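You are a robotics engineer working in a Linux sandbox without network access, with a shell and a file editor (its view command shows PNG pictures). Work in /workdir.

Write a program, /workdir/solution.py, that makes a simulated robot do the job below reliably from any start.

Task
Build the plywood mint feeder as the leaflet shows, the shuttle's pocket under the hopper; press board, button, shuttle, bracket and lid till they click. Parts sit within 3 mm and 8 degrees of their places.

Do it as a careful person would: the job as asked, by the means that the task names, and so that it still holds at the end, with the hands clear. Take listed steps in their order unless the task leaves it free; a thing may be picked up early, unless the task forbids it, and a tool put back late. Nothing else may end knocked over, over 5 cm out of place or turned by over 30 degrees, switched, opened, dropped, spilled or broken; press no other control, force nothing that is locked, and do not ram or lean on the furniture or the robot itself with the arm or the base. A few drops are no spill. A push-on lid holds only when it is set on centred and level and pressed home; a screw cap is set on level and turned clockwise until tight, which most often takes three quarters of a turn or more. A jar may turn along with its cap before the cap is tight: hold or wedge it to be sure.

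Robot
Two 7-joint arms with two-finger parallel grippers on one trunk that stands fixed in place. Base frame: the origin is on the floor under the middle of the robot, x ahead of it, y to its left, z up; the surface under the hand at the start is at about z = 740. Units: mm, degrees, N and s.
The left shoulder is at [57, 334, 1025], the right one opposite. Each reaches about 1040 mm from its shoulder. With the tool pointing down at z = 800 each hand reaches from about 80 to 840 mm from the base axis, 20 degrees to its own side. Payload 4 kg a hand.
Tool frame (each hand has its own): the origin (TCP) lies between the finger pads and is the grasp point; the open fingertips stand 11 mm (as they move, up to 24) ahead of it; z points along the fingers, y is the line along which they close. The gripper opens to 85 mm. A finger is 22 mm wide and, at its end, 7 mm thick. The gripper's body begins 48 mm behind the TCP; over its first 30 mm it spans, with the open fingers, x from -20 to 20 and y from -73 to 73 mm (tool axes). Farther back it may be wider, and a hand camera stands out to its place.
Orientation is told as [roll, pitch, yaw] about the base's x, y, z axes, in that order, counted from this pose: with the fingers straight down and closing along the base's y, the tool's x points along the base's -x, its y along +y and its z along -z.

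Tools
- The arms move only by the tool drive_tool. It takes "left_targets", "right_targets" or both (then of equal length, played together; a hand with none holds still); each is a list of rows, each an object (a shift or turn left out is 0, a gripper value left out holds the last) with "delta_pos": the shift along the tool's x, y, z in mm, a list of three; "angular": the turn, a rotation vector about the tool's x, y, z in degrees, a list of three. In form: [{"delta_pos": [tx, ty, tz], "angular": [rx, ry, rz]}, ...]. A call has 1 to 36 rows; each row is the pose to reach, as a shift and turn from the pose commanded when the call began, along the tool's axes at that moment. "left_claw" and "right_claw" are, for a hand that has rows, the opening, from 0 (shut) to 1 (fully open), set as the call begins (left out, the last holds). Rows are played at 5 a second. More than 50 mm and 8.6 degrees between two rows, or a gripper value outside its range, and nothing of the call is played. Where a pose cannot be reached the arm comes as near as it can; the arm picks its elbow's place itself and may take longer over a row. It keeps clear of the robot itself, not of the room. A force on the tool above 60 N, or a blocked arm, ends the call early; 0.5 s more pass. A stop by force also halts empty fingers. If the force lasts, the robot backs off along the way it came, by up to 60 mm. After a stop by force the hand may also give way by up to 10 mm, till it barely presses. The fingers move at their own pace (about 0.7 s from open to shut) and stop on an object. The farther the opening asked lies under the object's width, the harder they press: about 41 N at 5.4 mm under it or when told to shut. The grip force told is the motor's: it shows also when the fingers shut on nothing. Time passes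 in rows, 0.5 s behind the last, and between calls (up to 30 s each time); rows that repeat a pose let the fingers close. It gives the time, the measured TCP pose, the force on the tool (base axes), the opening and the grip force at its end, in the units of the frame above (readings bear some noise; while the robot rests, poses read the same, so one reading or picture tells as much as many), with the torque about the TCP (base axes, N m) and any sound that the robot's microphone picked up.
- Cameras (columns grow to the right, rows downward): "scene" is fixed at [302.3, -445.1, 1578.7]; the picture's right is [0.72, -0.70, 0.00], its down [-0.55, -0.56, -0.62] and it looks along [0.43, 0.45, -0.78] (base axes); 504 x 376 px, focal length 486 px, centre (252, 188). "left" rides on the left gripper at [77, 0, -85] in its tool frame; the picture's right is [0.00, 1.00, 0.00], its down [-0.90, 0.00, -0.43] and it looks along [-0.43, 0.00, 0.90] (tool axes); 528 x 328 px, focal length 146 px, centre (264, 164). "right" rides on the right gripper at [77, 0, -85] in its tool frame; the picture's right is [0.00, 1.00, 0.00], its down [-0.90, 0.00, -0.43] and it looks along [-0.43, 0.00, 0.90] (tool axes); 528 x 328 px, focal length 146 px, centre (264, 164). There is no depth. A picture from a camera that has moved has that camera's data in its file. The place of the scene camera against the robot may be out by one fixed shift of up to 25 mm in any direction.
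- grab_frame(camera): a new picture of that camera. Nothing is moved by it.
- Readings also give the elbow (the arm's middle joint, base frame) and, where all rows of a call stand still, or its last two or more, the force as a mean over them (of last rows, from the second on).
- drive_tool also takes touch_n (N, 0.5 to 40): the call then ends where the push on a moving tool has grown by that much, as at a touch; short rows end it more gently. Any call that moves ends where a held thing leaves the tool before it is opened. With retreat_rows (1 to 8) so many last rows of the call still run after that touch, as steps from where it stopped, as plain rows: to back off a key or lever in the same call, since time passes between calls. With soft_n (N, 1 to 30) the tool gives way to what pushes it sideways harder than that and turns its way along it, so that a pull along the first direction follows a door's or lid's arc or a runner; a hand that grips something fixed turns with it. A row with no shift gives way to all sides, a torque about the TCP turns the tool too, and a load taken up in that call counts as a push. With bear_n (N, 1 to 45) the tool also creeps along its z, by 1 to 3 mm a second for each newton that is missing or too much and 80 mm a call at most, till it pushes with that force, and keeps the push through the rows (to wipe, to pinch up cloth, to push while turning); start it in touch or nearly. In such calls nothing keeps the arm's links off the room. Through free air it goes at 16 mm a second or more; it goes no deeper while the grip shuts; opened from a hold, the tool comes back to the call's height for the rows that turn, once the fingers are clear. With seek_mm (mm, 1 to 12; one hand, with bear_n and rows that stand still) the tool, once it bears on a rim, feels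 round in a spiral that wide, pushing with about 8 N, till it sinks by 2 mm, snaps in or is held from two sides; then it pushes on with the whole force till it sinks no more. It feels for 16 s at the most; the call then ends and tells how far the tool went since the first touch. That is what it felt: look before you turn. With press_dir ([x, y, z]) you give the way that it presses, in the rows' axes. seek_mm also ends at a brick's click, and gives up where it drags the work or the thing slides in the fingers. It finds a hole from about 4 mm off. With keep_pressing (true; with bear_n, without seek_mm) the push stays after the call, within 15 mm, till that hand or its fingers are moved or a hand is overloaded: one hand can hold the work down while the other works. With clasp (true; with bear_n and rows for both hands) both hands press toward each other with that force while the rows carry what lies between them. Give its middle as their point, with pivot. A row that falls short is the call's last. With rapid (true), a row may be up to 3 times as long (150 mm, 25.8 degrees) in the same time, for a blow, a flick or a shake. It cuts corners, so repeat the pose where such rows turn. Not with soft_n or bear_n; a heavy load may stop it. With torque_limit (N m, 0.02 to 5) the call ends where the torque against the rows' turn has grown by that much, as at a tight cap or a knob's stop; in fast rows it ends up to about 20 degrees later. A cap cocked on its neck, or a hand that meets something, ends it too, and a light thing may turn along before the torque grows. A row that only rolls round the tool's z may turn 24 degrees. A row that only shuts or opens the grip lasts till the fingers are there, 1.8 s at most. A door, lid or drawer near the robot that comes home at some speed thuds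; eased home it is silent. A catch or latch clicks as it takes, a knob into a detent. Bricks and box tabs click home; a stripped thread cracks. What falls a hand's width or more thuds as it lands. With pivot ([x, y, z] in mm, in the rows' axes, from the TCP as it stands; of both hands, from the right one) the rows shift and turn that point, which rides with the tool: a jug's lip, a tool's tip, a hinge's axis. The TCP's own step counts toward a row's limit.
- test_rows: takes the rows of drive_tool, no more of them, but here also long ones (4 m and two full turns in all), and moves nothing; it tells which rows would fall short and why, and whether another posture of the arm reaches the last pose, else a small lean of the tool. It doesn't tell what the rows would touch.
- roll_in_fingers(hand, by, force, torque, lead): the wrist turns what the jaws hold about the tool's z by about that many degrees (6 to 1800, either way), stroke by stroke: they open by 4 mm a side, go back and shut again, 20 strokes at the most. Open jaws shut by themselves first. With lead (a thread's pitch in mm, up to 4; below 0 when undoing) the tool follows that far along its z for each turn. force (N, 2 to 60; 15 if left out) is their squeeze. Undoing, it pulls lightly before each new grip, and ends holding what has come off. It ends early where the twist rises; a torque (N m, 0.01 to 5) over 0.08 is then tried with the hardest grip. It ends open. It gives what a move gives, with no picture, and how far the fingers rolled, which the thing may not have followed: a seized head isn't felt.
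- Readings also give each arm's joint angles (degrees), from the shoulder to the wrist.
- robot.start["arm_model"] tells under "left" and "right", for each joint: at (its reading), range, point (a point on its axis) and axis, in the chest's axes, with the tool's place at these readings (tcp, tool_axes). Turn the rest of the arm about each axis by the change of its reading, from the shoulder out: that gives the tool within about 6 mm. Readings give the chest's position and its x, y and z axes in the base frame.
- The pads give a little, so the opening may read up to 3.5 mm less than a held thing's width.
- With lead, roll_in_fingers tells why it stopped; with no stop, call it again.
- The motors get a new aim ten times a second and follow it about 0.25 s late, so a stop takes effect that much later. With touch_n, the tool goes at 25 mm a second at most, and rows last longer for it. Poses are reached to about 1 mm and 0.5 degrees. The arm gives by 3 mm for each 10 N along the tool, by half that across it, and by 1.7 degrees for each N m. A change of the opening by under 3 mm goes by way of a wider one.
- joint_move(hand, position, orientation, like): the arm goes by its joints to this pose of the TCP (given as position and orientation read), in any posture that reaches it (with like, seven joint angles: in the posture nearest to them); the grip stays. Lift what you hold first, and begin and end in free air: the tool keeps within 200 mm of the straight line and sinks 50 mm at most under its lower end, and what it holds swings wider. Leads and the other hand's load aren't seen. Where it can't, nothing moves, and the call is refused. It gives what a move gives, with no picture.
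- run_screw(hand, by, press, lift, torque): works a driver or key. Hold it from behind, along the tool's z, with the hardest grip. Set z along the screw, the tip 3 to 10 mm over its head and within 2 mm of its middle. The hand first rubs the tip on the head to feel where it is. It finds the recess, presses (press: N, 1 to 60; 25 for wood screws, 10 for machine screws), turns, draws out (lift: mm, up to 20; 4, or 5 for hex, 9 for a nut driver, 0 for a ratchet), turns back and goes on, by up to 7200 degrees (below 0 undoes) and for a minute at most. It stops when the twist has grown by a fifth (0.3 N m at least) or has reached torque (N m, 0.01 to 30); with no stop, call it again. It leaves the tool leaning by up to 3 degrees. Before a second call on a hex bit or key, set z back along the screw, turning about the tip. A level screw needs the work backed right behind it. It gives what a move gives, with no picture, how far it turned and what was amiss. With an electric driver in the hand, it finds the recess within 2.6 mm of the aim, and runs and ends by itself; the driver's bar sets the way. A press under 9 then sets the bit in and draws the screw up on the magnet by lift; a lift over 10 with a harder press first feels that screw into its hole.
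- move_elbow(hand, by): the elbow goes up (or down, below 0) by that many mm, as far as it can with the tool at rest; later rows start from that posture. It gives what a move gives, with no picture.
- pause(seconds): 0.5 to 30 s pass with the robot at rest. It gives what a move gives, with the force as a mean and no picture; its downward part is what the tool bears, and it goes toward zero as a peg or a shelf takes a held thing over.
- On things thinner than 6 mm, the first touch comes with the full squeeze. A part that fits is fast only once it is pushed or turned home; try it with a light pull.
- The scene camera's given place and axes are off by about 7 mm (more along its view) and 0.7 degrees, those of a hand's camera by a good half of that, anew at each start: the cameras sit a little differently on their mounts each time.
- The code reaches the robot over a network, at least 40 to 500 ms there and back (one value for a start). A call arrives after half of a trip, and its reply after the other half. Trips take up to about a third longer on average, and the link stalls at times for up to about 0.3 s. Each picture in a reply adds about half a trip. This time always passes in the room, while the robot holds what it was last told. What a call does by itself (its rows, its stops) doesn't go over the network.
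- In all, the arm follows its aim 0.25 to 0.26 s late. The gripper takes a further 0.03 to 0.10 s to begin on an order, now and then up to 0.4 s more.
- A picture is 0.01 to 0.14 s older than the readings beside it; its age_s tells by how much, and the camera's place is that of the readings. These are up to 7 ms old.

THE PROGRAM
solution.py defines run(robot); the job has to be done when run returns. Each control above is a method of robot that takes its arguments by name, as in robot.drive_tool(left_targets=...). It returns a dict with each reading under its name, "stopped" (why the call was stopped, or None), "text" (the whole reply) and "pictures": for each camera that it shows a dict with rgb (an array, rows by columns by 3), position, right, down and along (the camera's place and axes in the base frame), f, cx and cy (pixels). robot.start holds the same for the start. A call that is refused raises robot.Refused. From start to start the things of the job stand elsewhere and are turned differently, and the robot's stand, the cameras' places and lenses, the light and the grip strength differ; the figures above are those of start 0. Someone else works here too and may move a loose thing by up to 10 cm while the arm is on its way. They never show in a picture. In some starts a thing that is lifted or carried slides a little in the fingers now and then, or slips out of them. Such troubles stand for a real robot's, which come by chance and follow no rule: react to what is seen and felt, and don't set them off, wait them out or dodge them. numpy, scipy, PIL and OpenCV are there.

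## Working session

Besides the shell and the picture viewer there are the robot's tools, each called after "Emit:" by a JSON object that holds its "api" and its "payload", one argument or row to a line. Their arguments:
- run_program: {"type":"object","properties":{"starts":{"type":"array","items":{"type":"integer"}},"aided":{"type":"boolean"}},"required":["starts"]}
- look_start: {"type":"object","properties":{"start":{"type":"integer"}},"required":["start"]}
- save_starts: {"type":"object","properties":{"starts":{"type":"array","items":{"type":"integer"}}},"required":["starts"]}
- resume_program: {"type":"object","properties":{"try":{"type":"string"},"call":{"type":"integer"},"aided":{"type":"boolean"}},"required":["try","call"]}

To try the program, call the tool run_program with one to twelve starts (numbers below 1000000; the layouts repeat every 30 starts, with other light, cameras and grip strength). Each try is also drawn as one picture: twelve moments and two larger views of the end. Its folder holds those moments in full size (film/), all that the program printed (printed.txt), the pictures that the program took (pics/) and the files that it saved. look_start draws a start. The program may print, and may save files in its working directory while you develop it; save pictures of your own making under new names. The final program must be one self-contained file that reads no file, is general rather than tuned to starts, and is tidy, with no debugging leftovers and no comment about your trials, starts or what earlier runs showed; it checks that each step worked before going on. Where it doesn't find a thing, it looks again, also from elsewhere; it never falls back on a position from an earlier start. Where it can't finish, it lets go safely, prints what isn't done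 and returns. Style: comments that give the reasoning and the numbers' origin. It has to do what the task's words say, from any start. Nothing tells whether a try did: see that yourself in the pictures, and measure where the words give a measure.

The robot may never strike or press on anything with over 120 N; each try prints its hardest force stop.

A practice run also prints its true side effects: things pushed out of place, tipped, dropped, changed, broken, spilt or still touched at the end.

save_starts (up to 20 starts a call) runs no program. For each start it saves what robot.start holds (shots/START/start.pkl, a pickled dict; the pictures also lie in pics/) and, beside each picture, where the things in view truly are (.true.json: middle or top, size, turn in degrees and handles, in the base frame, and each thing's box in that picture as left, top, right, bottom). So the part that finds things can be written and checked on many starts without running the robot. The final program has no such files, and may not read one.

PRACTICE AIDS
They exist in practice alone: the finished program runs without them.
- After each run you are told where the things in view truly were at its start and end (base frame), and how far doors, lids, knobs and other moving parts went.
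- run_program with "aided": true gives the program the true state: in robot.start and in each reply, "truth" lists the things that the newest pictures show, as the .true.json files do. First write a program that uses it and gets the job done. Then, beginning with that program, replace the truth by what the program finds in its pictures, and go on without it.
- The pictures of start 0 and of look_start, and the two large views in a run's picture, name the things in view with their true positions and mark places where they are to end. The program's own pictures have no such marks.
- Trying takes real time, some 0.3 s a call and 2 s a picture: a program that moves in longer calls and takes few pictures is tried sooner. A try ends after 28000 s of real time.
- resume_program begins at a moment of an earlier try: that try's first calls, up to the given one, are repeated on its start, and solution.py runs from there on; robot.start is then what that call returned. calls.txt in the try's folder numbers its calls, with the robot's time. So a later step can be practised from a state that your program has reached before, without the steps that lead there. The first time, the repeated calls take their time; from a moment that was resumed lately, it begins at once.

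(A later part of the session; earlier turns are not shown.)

View /workdir/pics/s0.png

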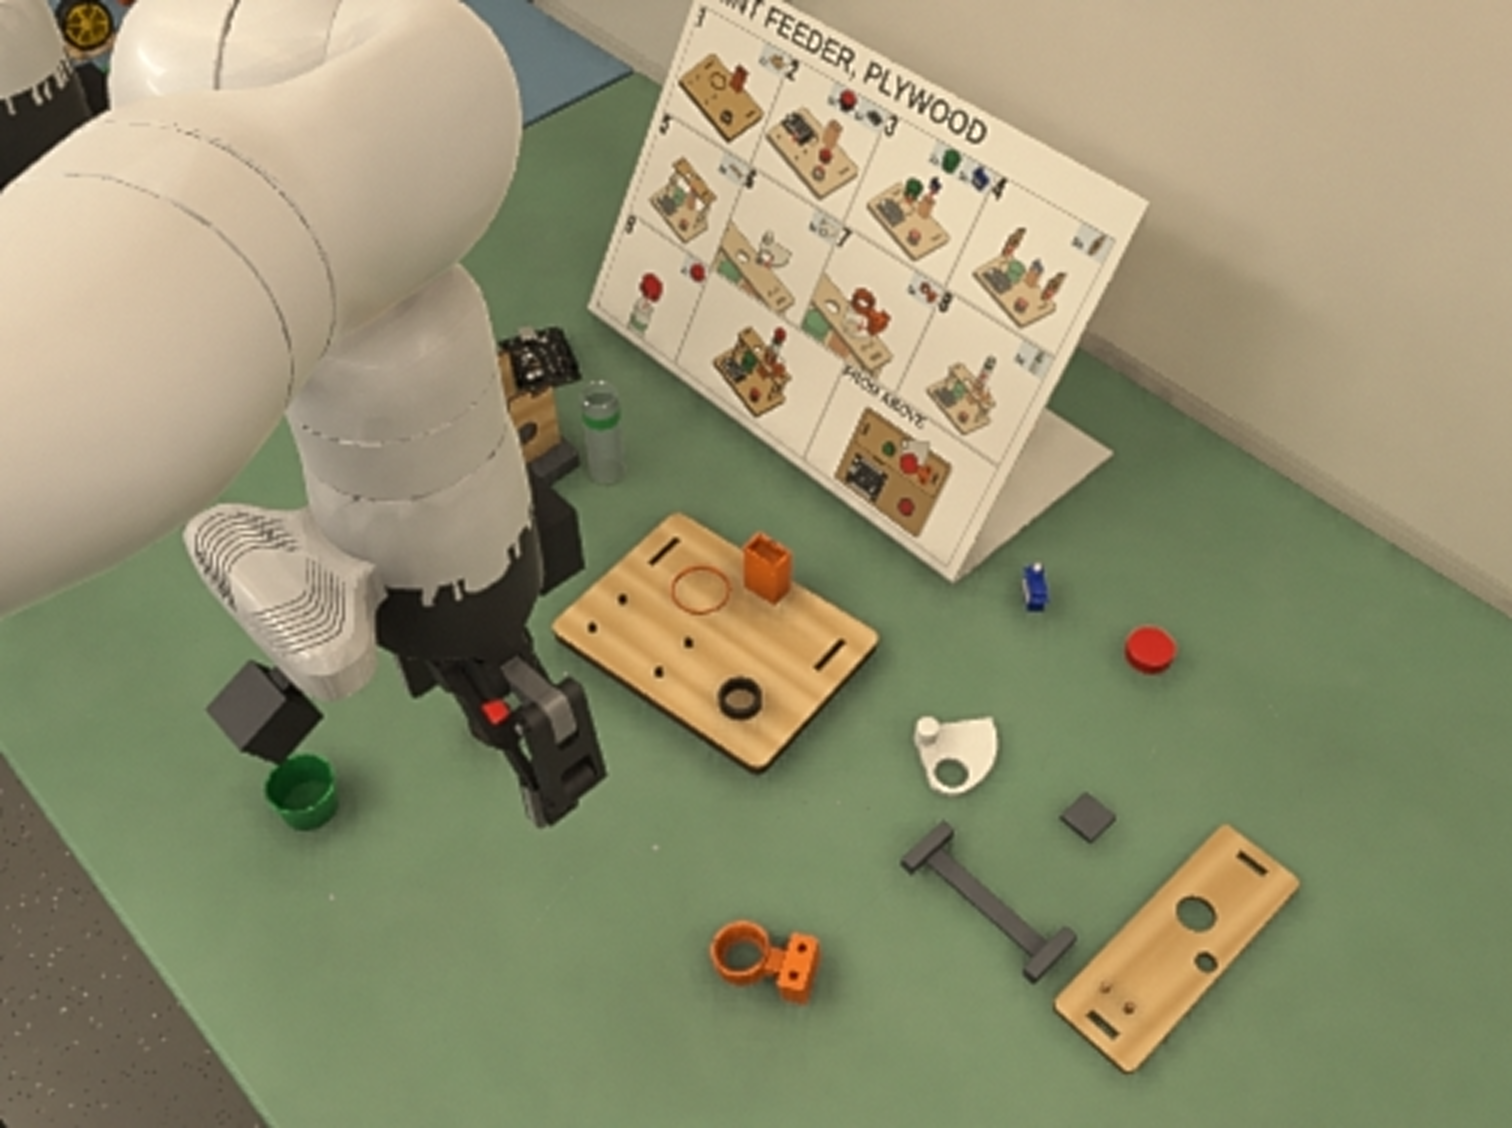

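View /workdir/pics/m0.png

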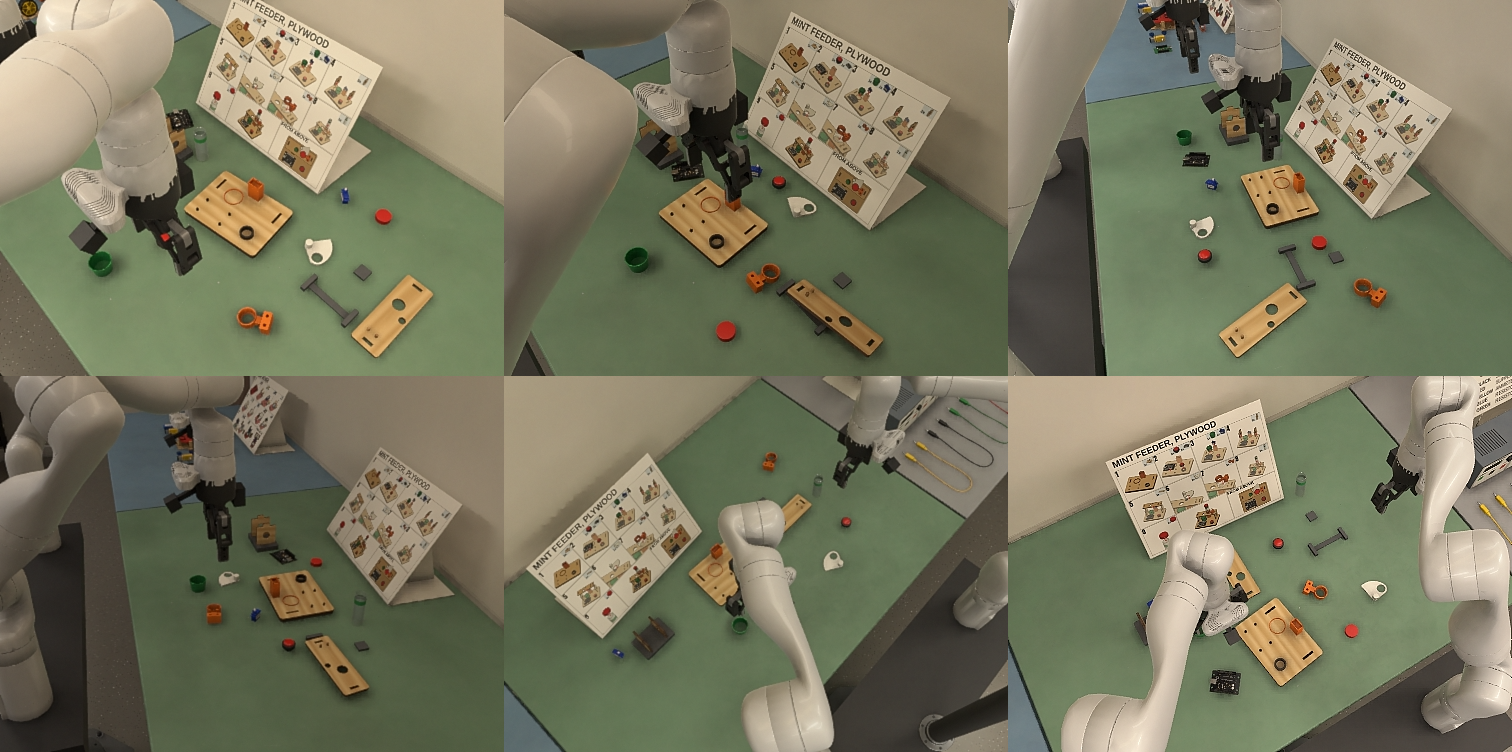

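View /workdir/pics/m6.png

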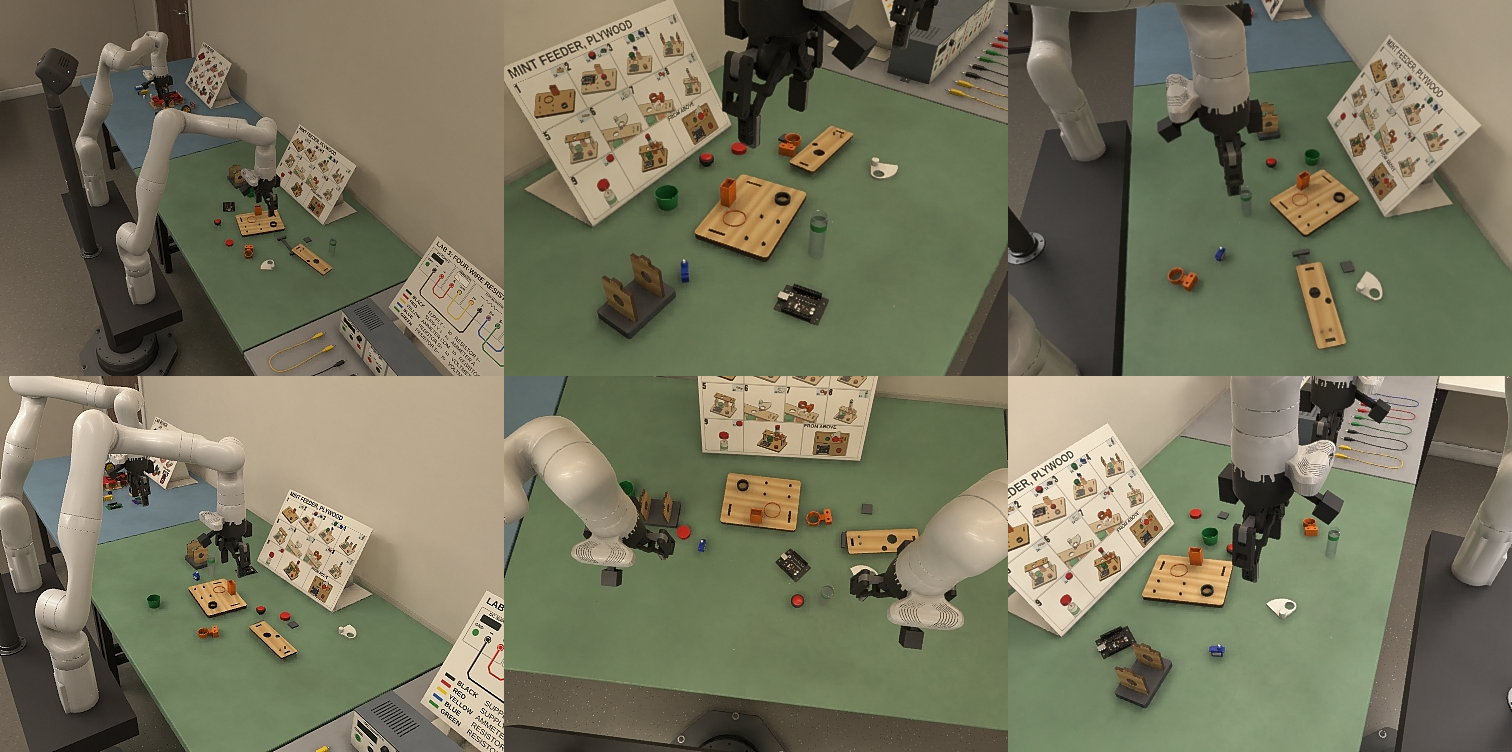

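Emit:
{"api": "look_start", "payload": {
  "start": 7
}}

```text
clock: 0.0
left_position: [426.3, 172.5, 1088.2]
left_orientation: [0.0, 0.0, 0.0]
left_contact_force: [0.7, -0.1, -0.2]
left_ft_torque: [-0.02, -0.01, -0.01]
left_opening: 84.9
left_finger_force: 0.1
left_joint angles: [-0.7, 14.4, -31.3, 84.4, 7.4, 83.4, 149.3]
left_elbow: [161.5, 339.2, 1432.7]
right_position: [417.5, -192.8, 1070.2]
right_orientation: [0.1, -0.1, 0.0]
right_contact_force: [0.1, 0.7, 0.2]
right_ft_torque: [-0.01, 0.03, -0.02]
right_opening: 85.3
right_finger_force: 0.0
right_joint angles: [-17.1, 15.6, -49.5, 89.6, 12.0, 80.2, 146.6]
right_elbow: [163.0, -368.9, 1431.3]
chest position: [0.0, 0.0, 1024.8]
chest axes: [[1.0, 0.0004, 0.0], [-0.0004, 1.0, 0.0], [0.0, 0.0, 1.0]]
pictures: runs/002_start7/pics/000_scene.png, runs/002_start7/pics/000_right.png, runs/002_start7/pics/000_left.png
```

```bash
cd /workdir; python3 - <<'E'
import pickle, numpy as np
np.set_printoptions(precision=1,suppress=True,linewidth=200)
for i in range(20):
    s=pickle.load(open(f'shots/{i}/start.pkl','rb'))
    P=s['pictures']
    print(i,s['left_position'],s['left_orientation'],s['right_position'],s['right_orientation'],s['chest position'],[ (c,P[c]['f'],P[c]['rgb'].shape[:2]) for c in P], P['scene']['position'])
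    print('    ',s['left_joint angles'],s['right_joint angles'],s['arm_model']['left']['point'][1],s['chest axes'][0])
E
```

```text
0 [461.7, 286.7, 1030.7] [0.0, 0.0, 0.0] [443.9, -119.2, 1041.7] [0.0, 0.0, 0.0] [-0.1, 0.0, 1025.0] [('scene', 486.1, (376, 504)), ('right', 145.9, (328, 528)), ('left', 145.9, (328, 528))] [ 302.3 -445.1 1578.7]
     [-39.3, 28.9, -70.0, 91.4, 27.6, 79.2, 146.3] [4.8, 22.0, -34.8, 84.2, 12.6, 77.8, 139.6] [56.6, 334.2, 0.0] [1.0, 0.0004, 0.0]
1 [486.8, 241.3, 1035.8] [0.0, 0.0, 0.1] [497.8, -218.4, 1036.6] [0.1, -0.1, 0.0] [0.0, 0.0, 1024.8] [('scene', 468.2, (376, 504)), ('right', 145.9, (328, 528)), ('left', 145.9, (328, 528))] [ 253.7 -609.3 1508.6]
     [-4.0, 19.9, -22.1, 85.7, 7.6, 75.9, 161.2] [-22.6, 32.5, -62.6, 81.9, 28.8, 82.7, 140.2] [59.6, 335.4, 0.0] [1.0, 0.0004, 0.0]
2 [482.2, 250.6, 1028.6] [0.0, 0.0, 0.0] [536.6, -85.9, 1008.1] [0.0, 0.0, 0.0] [0.0, -0.2, 1024.8] [('scene', 397.4, (376, 504)), ('right', 145.9, (328, 528)), ('left', 145.9, (328, 528))] [ 329.5 -656.8 1466.9]
     [-16.8, 22.3, -39.4, 87.5, 14.4, 75.4, 155.8] [12.2, 35.6, -28.3, 67.8, 16.3, 80.3, 141.3] [58.5, 335.1, 0.0] [1.0, 0.0, 0.0]
3 [521.5, 153.5, 991.8] [0.0, 0.0, 0.1] [463.6, -284.0, 1017.2] [0.0, 0.0, 0.0] [-0.1, 0.1, 1024.8] [('scene', 516.5, (376, 504)), ('right', 145.9, (328, 528)), ('left', 145.9, (328, 528))] [  292.3 -1143.5  1517.8]
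     [-2.2, 33.0, -39.5, 79.2, 21.0, 75.1, 141.9] [-41.7, 39.6, -84.7, 92.8, 39.7, 84.4, 133.9] [59.8, 335.4, 0.0] [1.0, 0.0004, 0.0]
4 [441.3, 129.7, 1071.2] [0.0, 0.0, 0.0] [478.3, -258.0, 1083.3] [0.0, 0.0, 0.0] [-0.0, 0.0, 1025.0] [('scene', 516.5, (376, 504)), ('right', 145.9, (328, 528)), ('left', 145.9, (328, 528))] [ 155.1  410.2 2116.4]
     [5.3, 19.5, -32.1, 81.3, 10.3, 82.1, 142.7] [-33.0, 30.8, -72.8, 79.9, 29.3, 90.1, 142.8] [60.5, 335.4, 0.0] [1.0, 0.0, 0.0]
5 [457.1, 50.4, 982.6] [0.0, 0.0, 0.0] [465.8, -409.3, 1074.5] [0.0, -0.1, 0.1] [-0.1, 0.1, 1024.8] [('scene', 516.5, (376, 504)), ('right', 145.9, (328, 528)), ('left', 145.9, (328, 528))] [  98.1  149.7 2039.7]
     [22.4, 28.6, -20.1, 82.6, 10.1, 70.6, 136.4] [37.8, 24.9, 74.7, 86.5, -24.0, 86.8, -143.1] [62.0, 335.0, 0.0] [1.0, 0.0004, 0.0]
6 [484.5, 540.4, 1062.2] [0.0, 0.0, 0.0] [525.6, -421.9, 1057.3] [0.0, -0.1, 0.1] [0.0, 0.0, 1024.6] [('scene', 516.5, (376, 504)), ('right', 145.9, (328, 528)), ('left', 145.9, (328, 528))] [ -192.2 -1697.1  2223.2]
     [-0.3, 25.6, 42.5, 76.0, -17.0, 84.8, -138.6] [22.4, 29.4, 57.3, 77.0, -24.5, 86.3, -147.1] [60.0, 335.4, 0.0] [1.0, 0.0004, 0.0]
7 [426.3, 172.5, 1088.2] [0.0, 0.0, 0.0] [417.5, -192.8, 1070.2] [0.1, -0.1, 0.0] [0.0, 0.0, 1024.8] [('scene', 516.5, (376, 504)), ('right', 145.9, (328, 528)), ('left', 145.9, (328, 528))] [ 170.6  575.4 1384.4]
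     [-0.7, 14.4, -31.3, 84.4, 7.4, 83.4, 149.3] [-17.1, 15.6, -49.5, 89.6, 12.0, 80.2, 146.6] [59.9, 335.4, 0.0] [1.0, 0.0004, 0.0]
8 [489.9, 234.9, 1037.6] [0.0, 0.0, 0.0] [432.3, -156.2, 1053.9] [0.0, 0.0, 0.0] [-0.0, -0.1, 1024.9] [('scene', 375.7, (376, 504)), ('right', 145.9, (328, 528)), ('left', 145.9, (328, 528))] [ 395.4 -600.5 1505.3]
     [-4.4, 20.7, -24.1, 84.6, 8.5, 76.5, 159.7] [-6.4, 19.3, -43.5, 87.2, 13.4, 78.8, 141.9] [59.6, 335.4, 0.0] [1.0, 0.0, 0.0]
9 [438.8, 138.0, 1061.3] [0.0, 0.0, 0.0] [508.8, -354.5, 1021.9] [0.0, -0.1, 0.1] [-0.2, -0.2, 1024.8] [('scene', 516.5, (376, 504)), ('right', 145.9, (328, 528)), ('left', 145.9, (328, 528))] [  -90.2 -1409.   1723.9]
     [-3.0, 21.1, -43.3, 83.7, 14.5, 80.9, 139.4] [35.9, 28.7, 62.1, 87.1, -25.6, 79.5, -152.1] [59.7, 335.4, 0.0] [1.0, 0.0004, 0.0]
10 [517.0, 167.1, 983.0] [0.0, 0.0, 0.0] [465.8, -280.3, 1042.3] [0.0, 0.0, 0.0] [0.1, 0.0, 1024.8] [('scene', 417.3, (376, 504)), ('right', 145.9, (328, 528)), ('left', 145.9, (328, 528))] [ 288.1  -80.2 1726.1]
     [-7.9, 34.4, -46.8, 82.0, 25.3, 74.4, 139.3] [-40.6, 36.5, -82.8, 88.9, 36.3, 86.5, 137.1] [59.3, 335.3, 0.0] [1.0, 0.0004, 0.0]
11 [441.8, 127.0, 1080.5] [0.0, 0.0, 0.0] [429.9, -164.0, 1075.6] [0.1, -0.1, 0.0] [-0.0, -0.1, 1024.9] [('scene', 409.8, (376, 504)), ('right', 145.9, (328, 528)), ('left', 145.9, (328, 528))] [ 288.9  516.6 1485.1]
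     [7.6, 19.1, -29.3, 79.5, 9.3, 83.7, 143.5] [-8.8, 18.2, -45.4, 85.0, 12.9, 82.2, 143.1] [60.7, 335.3, 0.0] [1.0, 0.0, 0.0]
12 [443.5, 121.9, 1059.5] [0.0, 0.0, 0.0] [496.9, -392.0, 1030.9] [0.0, -0.1, 0.1] [0.0, 0.1, 1024.9] [('scene', 485.8, (376, 504)), ('right', 145.9, (328, 528)), ('left', 145.9, (328, 528))] [   9.4 -736.5 1347.4]
     [7.3, 20.4, -30.7, 82.0, 10.4, 80.4, 141.9] [33.2, 28.0, 65.2, 87.6, -25.6, 80.7, -146.4] [60.7, 335.3, 0.0] [1.0, 0.0004, 0.0]
13 [471.4, 270.9, 1068.1] [0.0, 0.0, 0.0] [444.6, -117.2, 1061.4] [0.0, 0.0, 0.0] [0.0, 0.1, 1024.9] [('scene', 316.3, (376, 504)), ('right', 145.9, (328, 528)), ('left', 145.9, (328, 528))] [ 243.4 -112.  1785.3]
     [137.8, -44.9, 81.1, 87.0, 44.8, 98.4, 127.9] [4.1, 21.9, -36.7, 81.0, 13.0, 81.4, 139.2] [63.6, 326.0, 0.0] [1.0, 0.0, 0.0]
14 [440.2, 132.8, 1067.5] [0.0, 0.0, 0.1] [476.2, -375.4, 1038.9] [0.0, -0.1, 0.1] [0.0, -0.2, 1024.8] [('scene', 414.9, (376, 504)), ('right', 145.9, (328, 528)), ('left', 145.9, (328, 528))] [ 510.8 -859.5 1345.3]
     [6.5, 18.9, -29.5, 82.3, 9.3, 81.2, 143.9] [40.2, 25.7, 70.0, 90.8, -24.4, 80.7, -147.9] [60.6, 335.3, 0.0] [1.0, 0.0004, 0.0]
15 [422.3, 181.8, 1068.9] [0.0, 0.0, 0.0] [494.4, -225.8, 1037.7] [0.0, 0.0, 0.0] [0.1, 0.0, 1024.7] [('scene', 450.9, (376, 504)), ('right', 145.9, (328, 528)), ('left', 145.9, (328, 528))] [ 216.1  644.1 1379.7]
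     [-10.5, 15.7, -42.9, 88.4, 10.8, 80.2, 146.8] [-25.3, 33.5, -66.5, 82.6, 30.6, 83.6, 139.1] [59.0, 335.3, 0.0] [1.0, 0.0004, 0.0]
16 [464.9, 281.3, 1040.2] [0.0, 0.0, 0.1] [444.7, -116.5, 1058.9] [0.0, 0.0, 0.0] [-0.1, -0.1, 1024.8] [('scene', 475.2, (376, 504)), ('right', 145.9, (328, 528)), ('left', 145.9, (328, 528))] [ 199.7 -756.1 1429.1]
     [-37.1, 27.6, -67.3, 89.4, 25.7, 80.2, 147.7] [2.7, 22.6, -39.2, 81.2, 14.2, 81.2, 138.1] [56.8, 334.3, 0.0] [1.0, 0.0004, 0.0]
17 [516.6, 168.7, 1020.9] [-0.1, -0.1, -0.1] [495.7, -223.5, 1027.4] [0.0, -0.1, 0.0] [0.0, -0.1, 1024.7] [('scene', 516.5, (376, 504)), ('right', 145.9, (328, 528)), ('left', 145.9, (328, 528))] [ 142.6 -740.2 1512.4]
     [-2.2, 29.4, -35.8, 77.9, 17.0, 78.0, 146.6] [-21.2, 30.1, -56.7, 83.9, 25.3, 79.4, 143.5] [59.8, 335.4, 0.0] [1.0, 0.0, 0.0]
18 [451.2, 88.3, 1031.1] [0.0, 0.0, 0.0] [463.7, -283.6, 1090.3] [0.0, 0.0, 0.0] [-0.0, 0.0, 1024.7] [('scene', 516.5, (376, 504)), ('right', 145.9, (328, 528)), ('left', 145.9, (328, 528))] [ 147.7  541.6 1351.8]
     [14.2, 24.0, -26.5, 81.6, 10.7, 76.9, 138.9] [-40.5, 31.4, -80.1, 82.0, 30.9, 91.7, 143.1] [61.3, 335.2, 0.0] [1.0, 0.0004, 0.0]
19 [510.9, 185.3, 1002.0] [0.0, 0.0, 0.1] [444.2, -313.4, 1074.2] [0.0, 0.0, 0.0] [0.0, -0.1, 1024.9] [('scene', 516.5, (376, 504)), ('right', 145.9, (328, 528)), ('left', 145.9, (328, 528))] [   80.1 -1013.3  1522.4]
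     [-10.7, 32.0, -47.3, 82.2, 23.6, 76.1, 142.0] [-49.6, 33.7, -88.1, 88.3, 33.7, 90.3, 142.0] [59.0, 335.3, 0.0] [1.0, 0.0004, 0.0]
```

View /workdir/runs/002_start7/pics/000_scene.png

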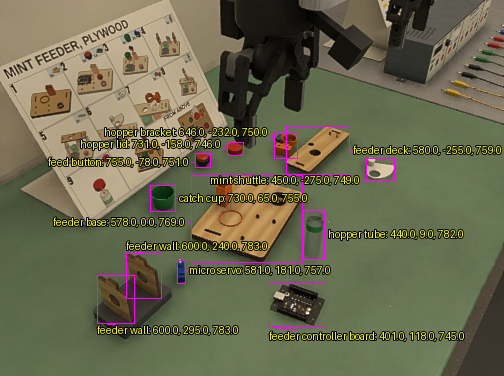

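```bash
cd /workdir; python3 - <<'E'
import pickle, numpy as np, cv2
s=pickle.load(open(f'shots/7/start.pkl','rb'))
cv2.imwrite('pics/s7.png',cv2.resize(s['pictures']['scene']['rgb'][:,:,::-1],None,fx=3,fy=3,interpolation=cv2.INTER_CUBIC))
E
```

```text
(no output)
```

View /workdir/pics/s7.png

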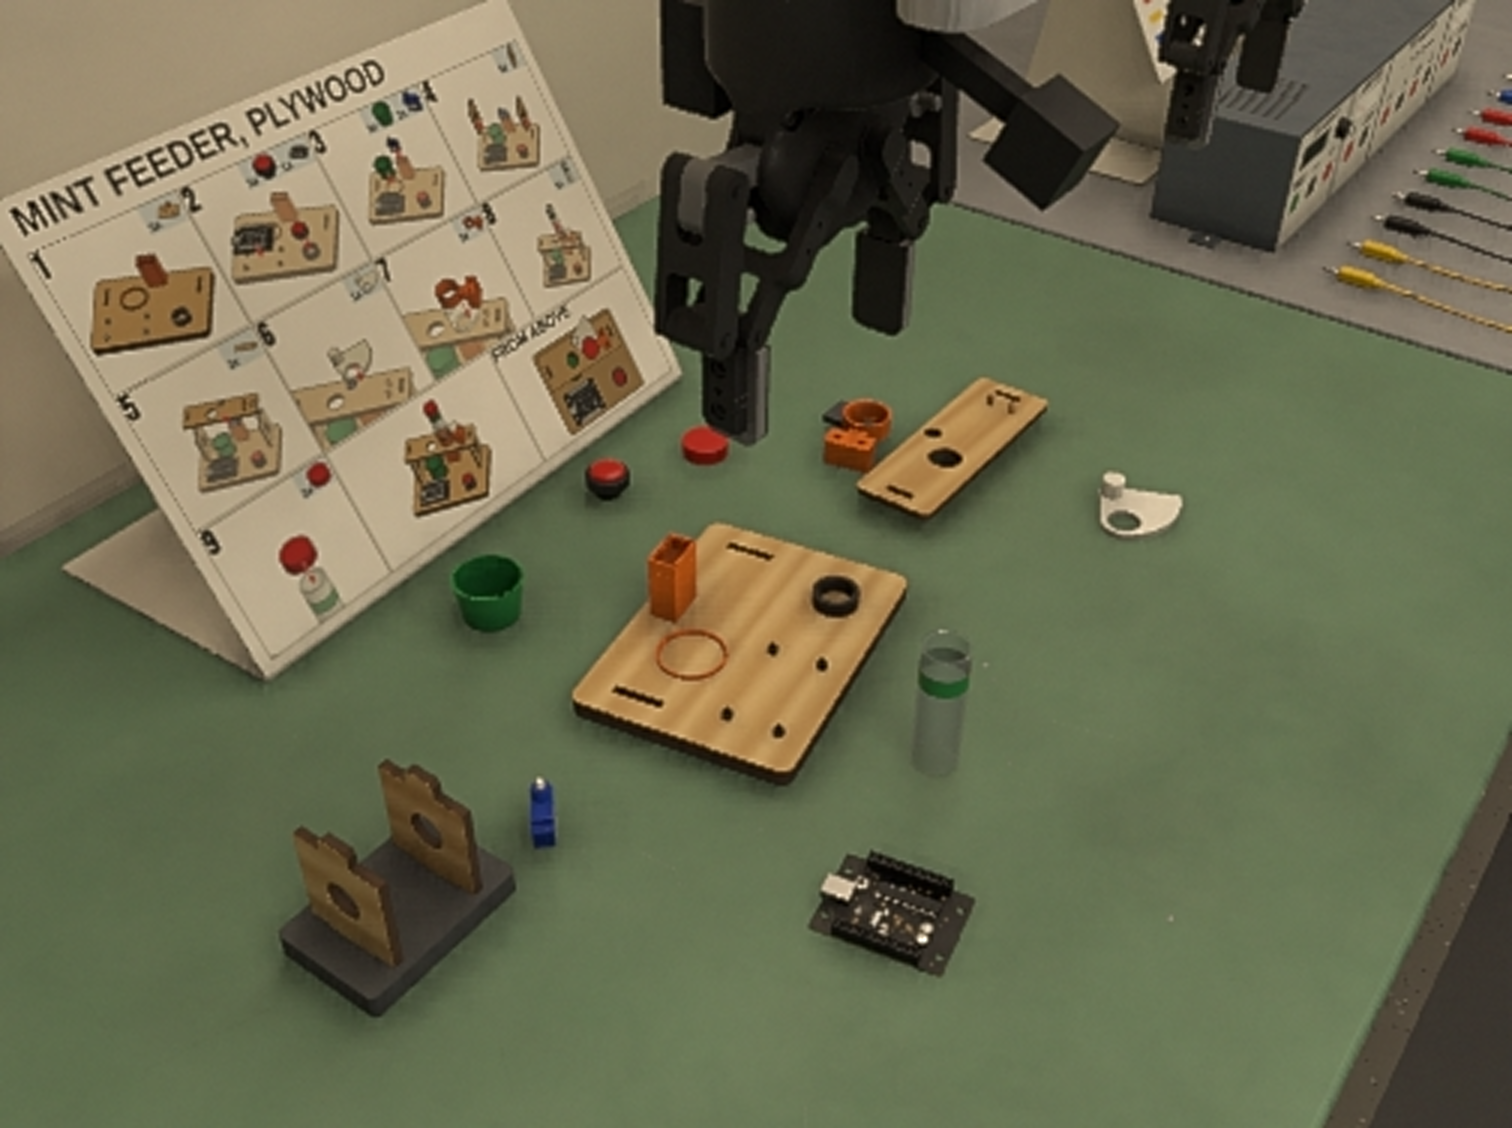

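```bash
mkdir -p /workdir/dev && cd /workdir && cat > dev/xlib.py <<'E'
import numpy as np, pickle, time, os
from scipy.spatial.transform import Rotation as Rot
np.set_printoptions(precision=2,suppress=True,linewidth=200)
R0=np.diag([-1.,1,-1])
def rpy(r,p,y): return Rot.from_euler('xyz',[r,p,y],degrees=True).as_matrix()@R0
def Rz(a): return Rot.from_euler('z',a,degrees=True).as_matrix()
class X:
    def __init__(s,robot):
        s.r=robot; s.last=robot.start; s.log=[]; s.cmd={}
        for h in('left','right'): s.cmd[h]=s.pose(h)
        s.truth=robot.start.get('truth')
    def pose(s,h): return np.array(s.last[h+'_position'],float),rpy(*s.last[h+'_orientation'])
    def note(s,rep,tag=''):
        if 'left_position' in rep or 'right_position' in rep:
            s.last={**s.last,**rep}
        return rep
    def drive(s,h,poses,claw=None,**kw):
        p0,Rr=s.cmd[h]
        rows=[{'delta_pos':(Rr.T@(p-p0)).tolist(),'angular':Rot.from_matrix(Rr.T@R).as_rotvec(degrees=True).tolist()} for p,R in poses]
        a={h+'_targets':rows}
        if claw is not None: a[h+'_claw']=claw
        rep=s.note(s.r.drive_tool(**a,**kw))
        s.cmd[h]=poses[-1] if not rep['stopped'] and not kw else s.pose(h)
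        if rep['stopped']: print('STOP',rep['stopped'])
        return rep
    def go(s,h,p,R=None,claw=None,step=40,**kw):
        p=np.array(p,float)
        while True:
            p0,Rr=s.cmd[h]
            if R is None: R=Rr
            rv=Rot.from_matrix(R@Rr.T).as_rotvec()
            n=max(1,int(np.ceil(max(np.linalg.norm(p-p0)/step,np.degrees(np.linalg.norm(rv))/8))))
            poses=[(p0+(p-p0)*k/n,Rot.from_rotvec(rv*k/n).as_matrix()@Rr) for k in range(1,n+1)]
            m=min(len(poses),int(170/max(1e-6,np.degrees(np.linalg.norm(rv))/n)),35)
            rep=s.drive(h,poses[:m]+[poses[m-1]],claw,**kw)
            if m==n or rep['stopped']: return rep
    def snap(s,h,tag):
        rep=s.r.grab_frame(camera=h)
        pic=rep['pictures'][h]
        s.log.append(dict(tag=tag,cam=h,pic=pic,pose=s.pose(h) if h!='scene' else None,truth=rep.get('truth'),open=s.last.get(h+'_opening')))
        return rep
    def save(s):
        pickle.dump(s.log,open('log.pkl','wb'))
CAM=np.array([77,0,-85.])
E
cat > dev/e1.py <<'E'
def run(robot):
    x=X(robot)
    print(os.getcwd(), robot.start.keys()); print(robot.start.get('truth'))
    t=time.time()
    rep=x.go('right',[450,-300,1050],rpy(0,0,0))
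    print(time.time()-t,rep.keys(),rep['text'],rep['pictures'].keys())
    # leaflet
    c=np.array([874,87,873.]); yaw=8
    for u in (-150,-50,50,150):
      for v,z in ((-70,800),(-35,870),(0,940)):
        tgt=c+Rz(yaw)@np.array([v,u,0]); tgt[2]=z
        R=rpy(0,-35,yaw)
        along=R@np.array([-.43,0,.9]); 
        d=R@np.array([-.2,0,.98])
        camp=tgt-165*d
        p=camp-R@CAM
        p[2]=max(p[2],830)
        rep=x.go('left',p,R)
        print(p,x.pose('left')[0],rep['left_orientation'],rep['left_joint angles'],rep['clock'])
        t=time.time(); rep=x.snap('left',f'leaf{u}_{z}'); print(time.time()-t)
    print(rep.keys(),rep['text'])
    x.save()
E
cat dev/xlib.py dev/e1.py > solution.py
```

```text
(no output)
```

Emit:
{"api": "run_program", "payload": {
  "starts": [2],
  "aided": true
}}

```text
start 2: the program ran to its end; ended at 24 s after 25 calls; force stops 0; side effects: none; picture: runs/003_start2/film.png
truly, at the start (base frame, mm): feeder base middle [625.0, 17.0, 769.0], turned -90.0 degrees; micro servo middle [476.0, 108.0, 757.0], turned 141.0 degrees; catch cup middle [452.0, 331.0, 755.0], turned -131.0 degrees; feeder wall middle [600.0, 345.0, 783.0], turned -90.0 degrees; feeder wall middle [600.0, 290.0, 783.0], turned -90.0 degrees; feeder deck middle [475.0, -288.0, 747.0], turned -160.0 degrees; hopper tube middle [685.0, 172.0, 782.0], turned 32.0 degrees; feeder controller board middle [463.0, 233.0, 745.0], turned -22.0 degrees; feed button middle [402.0, -112.0, 751.0], turned -168.0 degrees; mint shuttle middle [417.0, -20.0, 749.0], turned -16.0 degrees; hopper bracket middle [692.0, -308.0, 748.0], turned -62.0 degrees; hopper lid middle [655.0, -158.0, 746.0], turned 1.0 degrees; feeder leaflet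 middle [874.0, 87.0, 873.0], turned -82.0 degrees
truly, at the end (base frame, mm): feeder base middle [625.0, 17.0, 769.0], turned -90.0 degrees; micro servo middle [476.0, 108.0, 757.0], turned 141.0 degrees; catch cup middle [452.0, 331.0, 755.0], turned -131.0 degrees; feeder wall middle [600.0, 345.0, 783.0], turned -90.0 degrees; feeder wall middle [600.0, 290.0, 783.0], turned -90.0 degrees; feeder deck middle [475.0, -288.0, 747.0], turned -160.0 degrees; hopper tube middle [634.0, 157.0, 753.0], turned 106.0 degrees; feeder controller board middle [463.0, 233.0, 745.0], turned -22.0 degrees; feed button middle [402.0, -112.0, 751.0], turned -168.0 degrees; mint shuttle middle [417.0, -20.0, 749.0], turned -16.0 degrees; hopper bracket middle [692.0, -308.0, 748.0], turned -62.0 degrees; hopper lid middle [655.0, -158.0, 746.0], turned 1.0 degrees; feeder leaflet middle [874.0, 87.0, 873.0], turned -82.0 degrees
w a turn about the tool's z of", 'chest position', 'chest axes', 'truth', 'pictures']) clock: 2.0
left_position: [482.2, 250.5, 1028.5]
left_orientation: [0.0, 0.0, 0.0]
left_contact_force: [0.0, 0.3, 0.7]
left_ft_torque: [0.01, 0.01, 0.03]
left_opening: 85.2
left_finger_force: 0.1
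left_joint angles: [-16.8, 22.3, -39.4, 87.5, 14.4, 75.4, 155.8]
left_elbow: [206.8, 382.1, 1413.5]
right_position: [450.9, -301.9, 1047.9]
right_orientation: [0.1, 0.0, 0.0]
right_contact_force: [0.0, 0.7, -0.4]
right_ft_torque: [0.0, 0.0, 0.01]
right_opening: 85.3
right_finger_force: 0.0
right_joint angles: [-19.4, 14.3, -29.8, 91.7, 7.2, 75.8, 168.5]
right_elbow: [152.4, -367.0, 1432.5]
right joints allow a turn about the tool's z of: [360.0, -10.0]
chest position: [0.0, -0.2, 1024.8]
chest axes: [[1.0, -0.0001, 0.0], [0.0001, 1.0, 0.0], [0.0, 0.0, 1.0]] dict_keys([])
[817.68 -72.39 888.07] [816.4 -71.8 887.8] [-0.3, -35.0, 8.1] [34.2, 75.3, -18.3, 14.3, 44.3, 67.7, 128.2] 5.8
0.5943992137908936
[852.34 -67.52 958.07] [822.4 -70.2 904.3] [-0.4, -35.1, 8.1] [35.5, 79.1, -17.6, 2.0, 41.9, 73.6, 134.2] 7.3
0.3699004650115967
[ 887.    -62.65 1028.07] [825.6 -67.6 912.6] [-0.7, -35.6, 8.3] [35.3, 78.8, -17.6, 1.3, 41.8, 73.7, 134.8] 8.9
0.3506739139556885
[803.77  26.64 888.07] [743.7  22.5 774.5] [-0.7, -35.6, 8.4] [31.1, 60.6, -3.9, 70.5, 54.4, 31.4, 96.4] 11.5
0.5465114116668701
[838.43  31.51 958.07] [778.6  27.2 844.9] [-0.7, -35.5, 8.3] [26.0, 58.5, -11.4, 60.9, 49.1, 41.2, 109.8] 12.9
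0.3522830009460449
[ 873.09   36.38 1028.07] [814.3  32.8 914.8] [-0.7, -35.5, 8.4] [23.3, 58.8, -16.5, 47.2, 44.6, 51.9, 122.3] 14.3
0.3679475784301758
[789.85 125.66 888.07] [732.9 117.7 772.5] [-0.7, -35.6, 8.3] [27.2, 55.1, 3.3, 85.0, 60.6, 18.3, 91.0] 16.2
0.39742493629455566
[824.51 130.54 958.07] [765.9 120.4 838.9] [-0.7, -35.5, 8.3] [18.8, 52.2, -9.1, 76.4, 53.6, 30.1, 107.0] 17.6
0.49559450149536133
[ 859.17  135.41 1028.07] [800.  128.6 913.1] [-0.7, -35.5, 8.4] [13.6, 50.9, -17.3, 65.1, 47.2, 41.4, 121.0] 19.0
0.33238768577575684
[775.93 224.69 888.07] [719.1 218.8 769.5] [-0.6, -35.5, 7.9] [27.0, 52.5, 18.8, 96.4, 66.6, 0.2, 86.0] 21.0
0.4668619632720947
[810.59 229.56 958.07] [753.7 225.  840.9] [-0.6, -35.5, 7.9] [9.3, 47.2, -7.4, 87.5, 57.2, 20.0, 109.2] 22.7
0.46377086639404297
[ 845.25  234.43 1028.07] [788.5 230.8 910.4] [-0.6, -35.4, 7.9] [1.8, 46.3, -19.7, 76.1, 49.1, 33.3, 124.9] 24.0
0.35939908027648926
dict_keys(['stopped', 'text', 'taken', 'truth', 'pictures']) taken
```

```bash
cd /workdir; ls -R runs/003_start2 | head -70; head -c 1500 runs/003_start2/printed.txt; cat runs/003_start2/calls.txt | cut -c1-200 | head
```

```text
runs/003_start2:
calls.txt
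film
film.png
log.pkl
pics
printed.txt
solution.py

runs/003_start2/film:
00_0s.png
01_0s.png
02_6s.png
03_6s.png
04_12s.png
05_12s.png
06_18s.png
07_18s.png
08_23s.png
09_23s.png
10_24s.png
11_24s.png

runs/003_start2/pics:
000_left.json
000_left.png
000_right.json
000_right.png
000_scene.json
000_scene.png
004_left.json
004_left.png
006_left.json
006_left.png
008_left.json
008_left.png
011_left.json
011_left.png
013_left.json
013_left.png
015_left.json
015_left.png
017_left.json
017_left.png
020_left.json
020_left.png
022_left.json
022_left.png
024_left.json
024_left.png
027_left.json
027_left.png
029_left.json
029_left.png
/workdir/runs/003_start2 dict_keys(['stopped', 'text', 'clock', 'left_position', 'left_orientation', 'left_contact_force', 'left_ft_torque', 'left_opening', 'left_finger_force', 'left_joint angles', 'left_elbow', 'right_position', 'right_orientation', 'right_contact_force', 'right_ft_torque', 'right_opening', 'right_finger_force', 'right_joint angles', 'right_elbow', 'chest position', 'chest axes', 'truth', 'pictures', 'arm_model'])
[{'name': 'feeder base', 'centre': [625.0, 17.0, 769.0], 'size': [190.0, 140.0, 59.0], 'yaw': -90.0, 'tilt': 0, 'foot_top_z': [740.0, 799.0]}, {'name': 'micro servo', 'centre': [476.0, 108.0, 757.0], 'size': [32.0, 12.0, 34.0], 'yaw': 141.0, 'tilt': 0, 'foot_top_z': [740.0, 774.0]}, {'name': 'catch cup', 'centre': [452.0, 331.0, 755.0], 'size': [45.0, 44.0, 30.0], 'yaw': -131.0, 'tilt': 0, 'foot_top_z': [740.0, 770.0]}, {'name': 'feeder wall', 'centre': [600.0, 345.0, 783.0], 'size': [6.0, 58.0, 78.0], 'yaw': -90.0, 'tilt': 0, 'foot_top_z': [744.0, 822.0]}, {'name': 'feeder wall', 'centre': [600.0, 290.0, 783.0], 'size': [6.0, 58.0, 78.0], 'yaw': -90.0, 'tilt': 0, 'foot_top_z': [744.0, 822.0]}, {'name': 'feeder deck', 'centre':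 [475.0, -288.0, 747.0], 'size': [176.0, 58.0, 14.0], 'yaw': -160.0, 'tilt': 0, 'foot_top_z': [740.0, 754.0]}, {'name': 'hopper tube', 'centre': [685.0, 172.0, 782.0], 'size': [28.0, 27.0, 85.0], 'yaw': 32.0, 'tilt': 0, 'foot_top_z': [740.0, 825.0]}, {'name': 'feeder controller board', 'centre': [463.0, 233.0, 745.0], 'size'1 2.0 s drive_tool
2 5.8 s drive_tool
3 5.9 s grab_frame
4 7.3 s drive_tool
5 7.4 s grab_frame
6 8.9 s drive_tool
7 9.1 s grab_frame
8 11.5 s drive_tool
9 11.6 s grab_frame
10 12.9 s drive_tool
```

View /workdir/runs/003_start2/film.png

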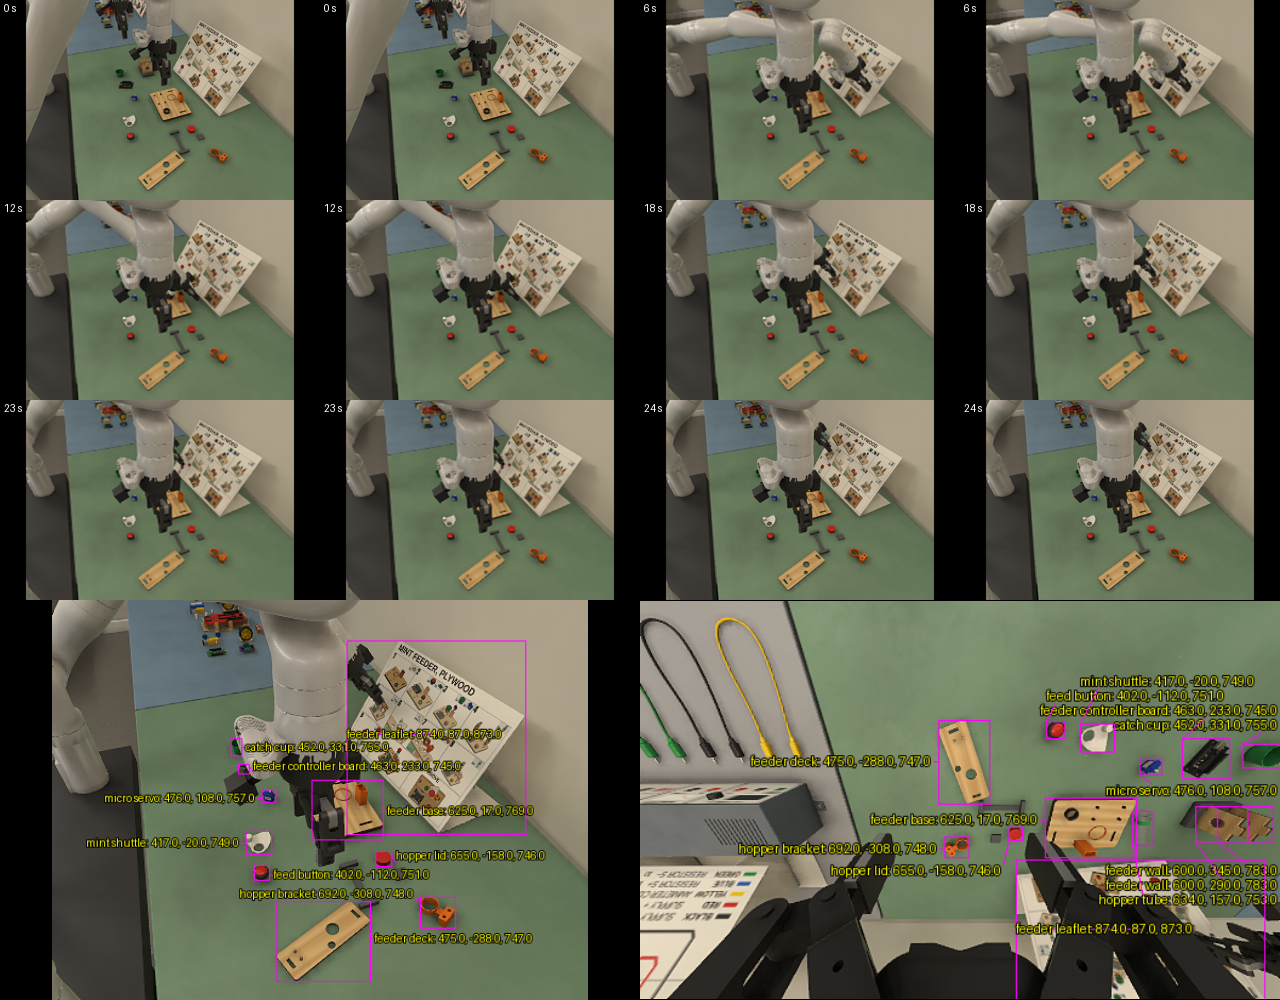

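```bash
cd /workdir; python3 - <<'E'
import pickle, numpy as np, cv2
L=pickle.load(open('runs/003_start2/log.pkl','rb'))
ims=[l['pic']['rgb'][::-1,::-1,::-1] for l in L]
m=np.vstack([np.hstack(ims[i*3:i*3+3]) for i in range(4)])
cv2.imwrite('pics/a.png',m)
E
```

```text
(no output)
```

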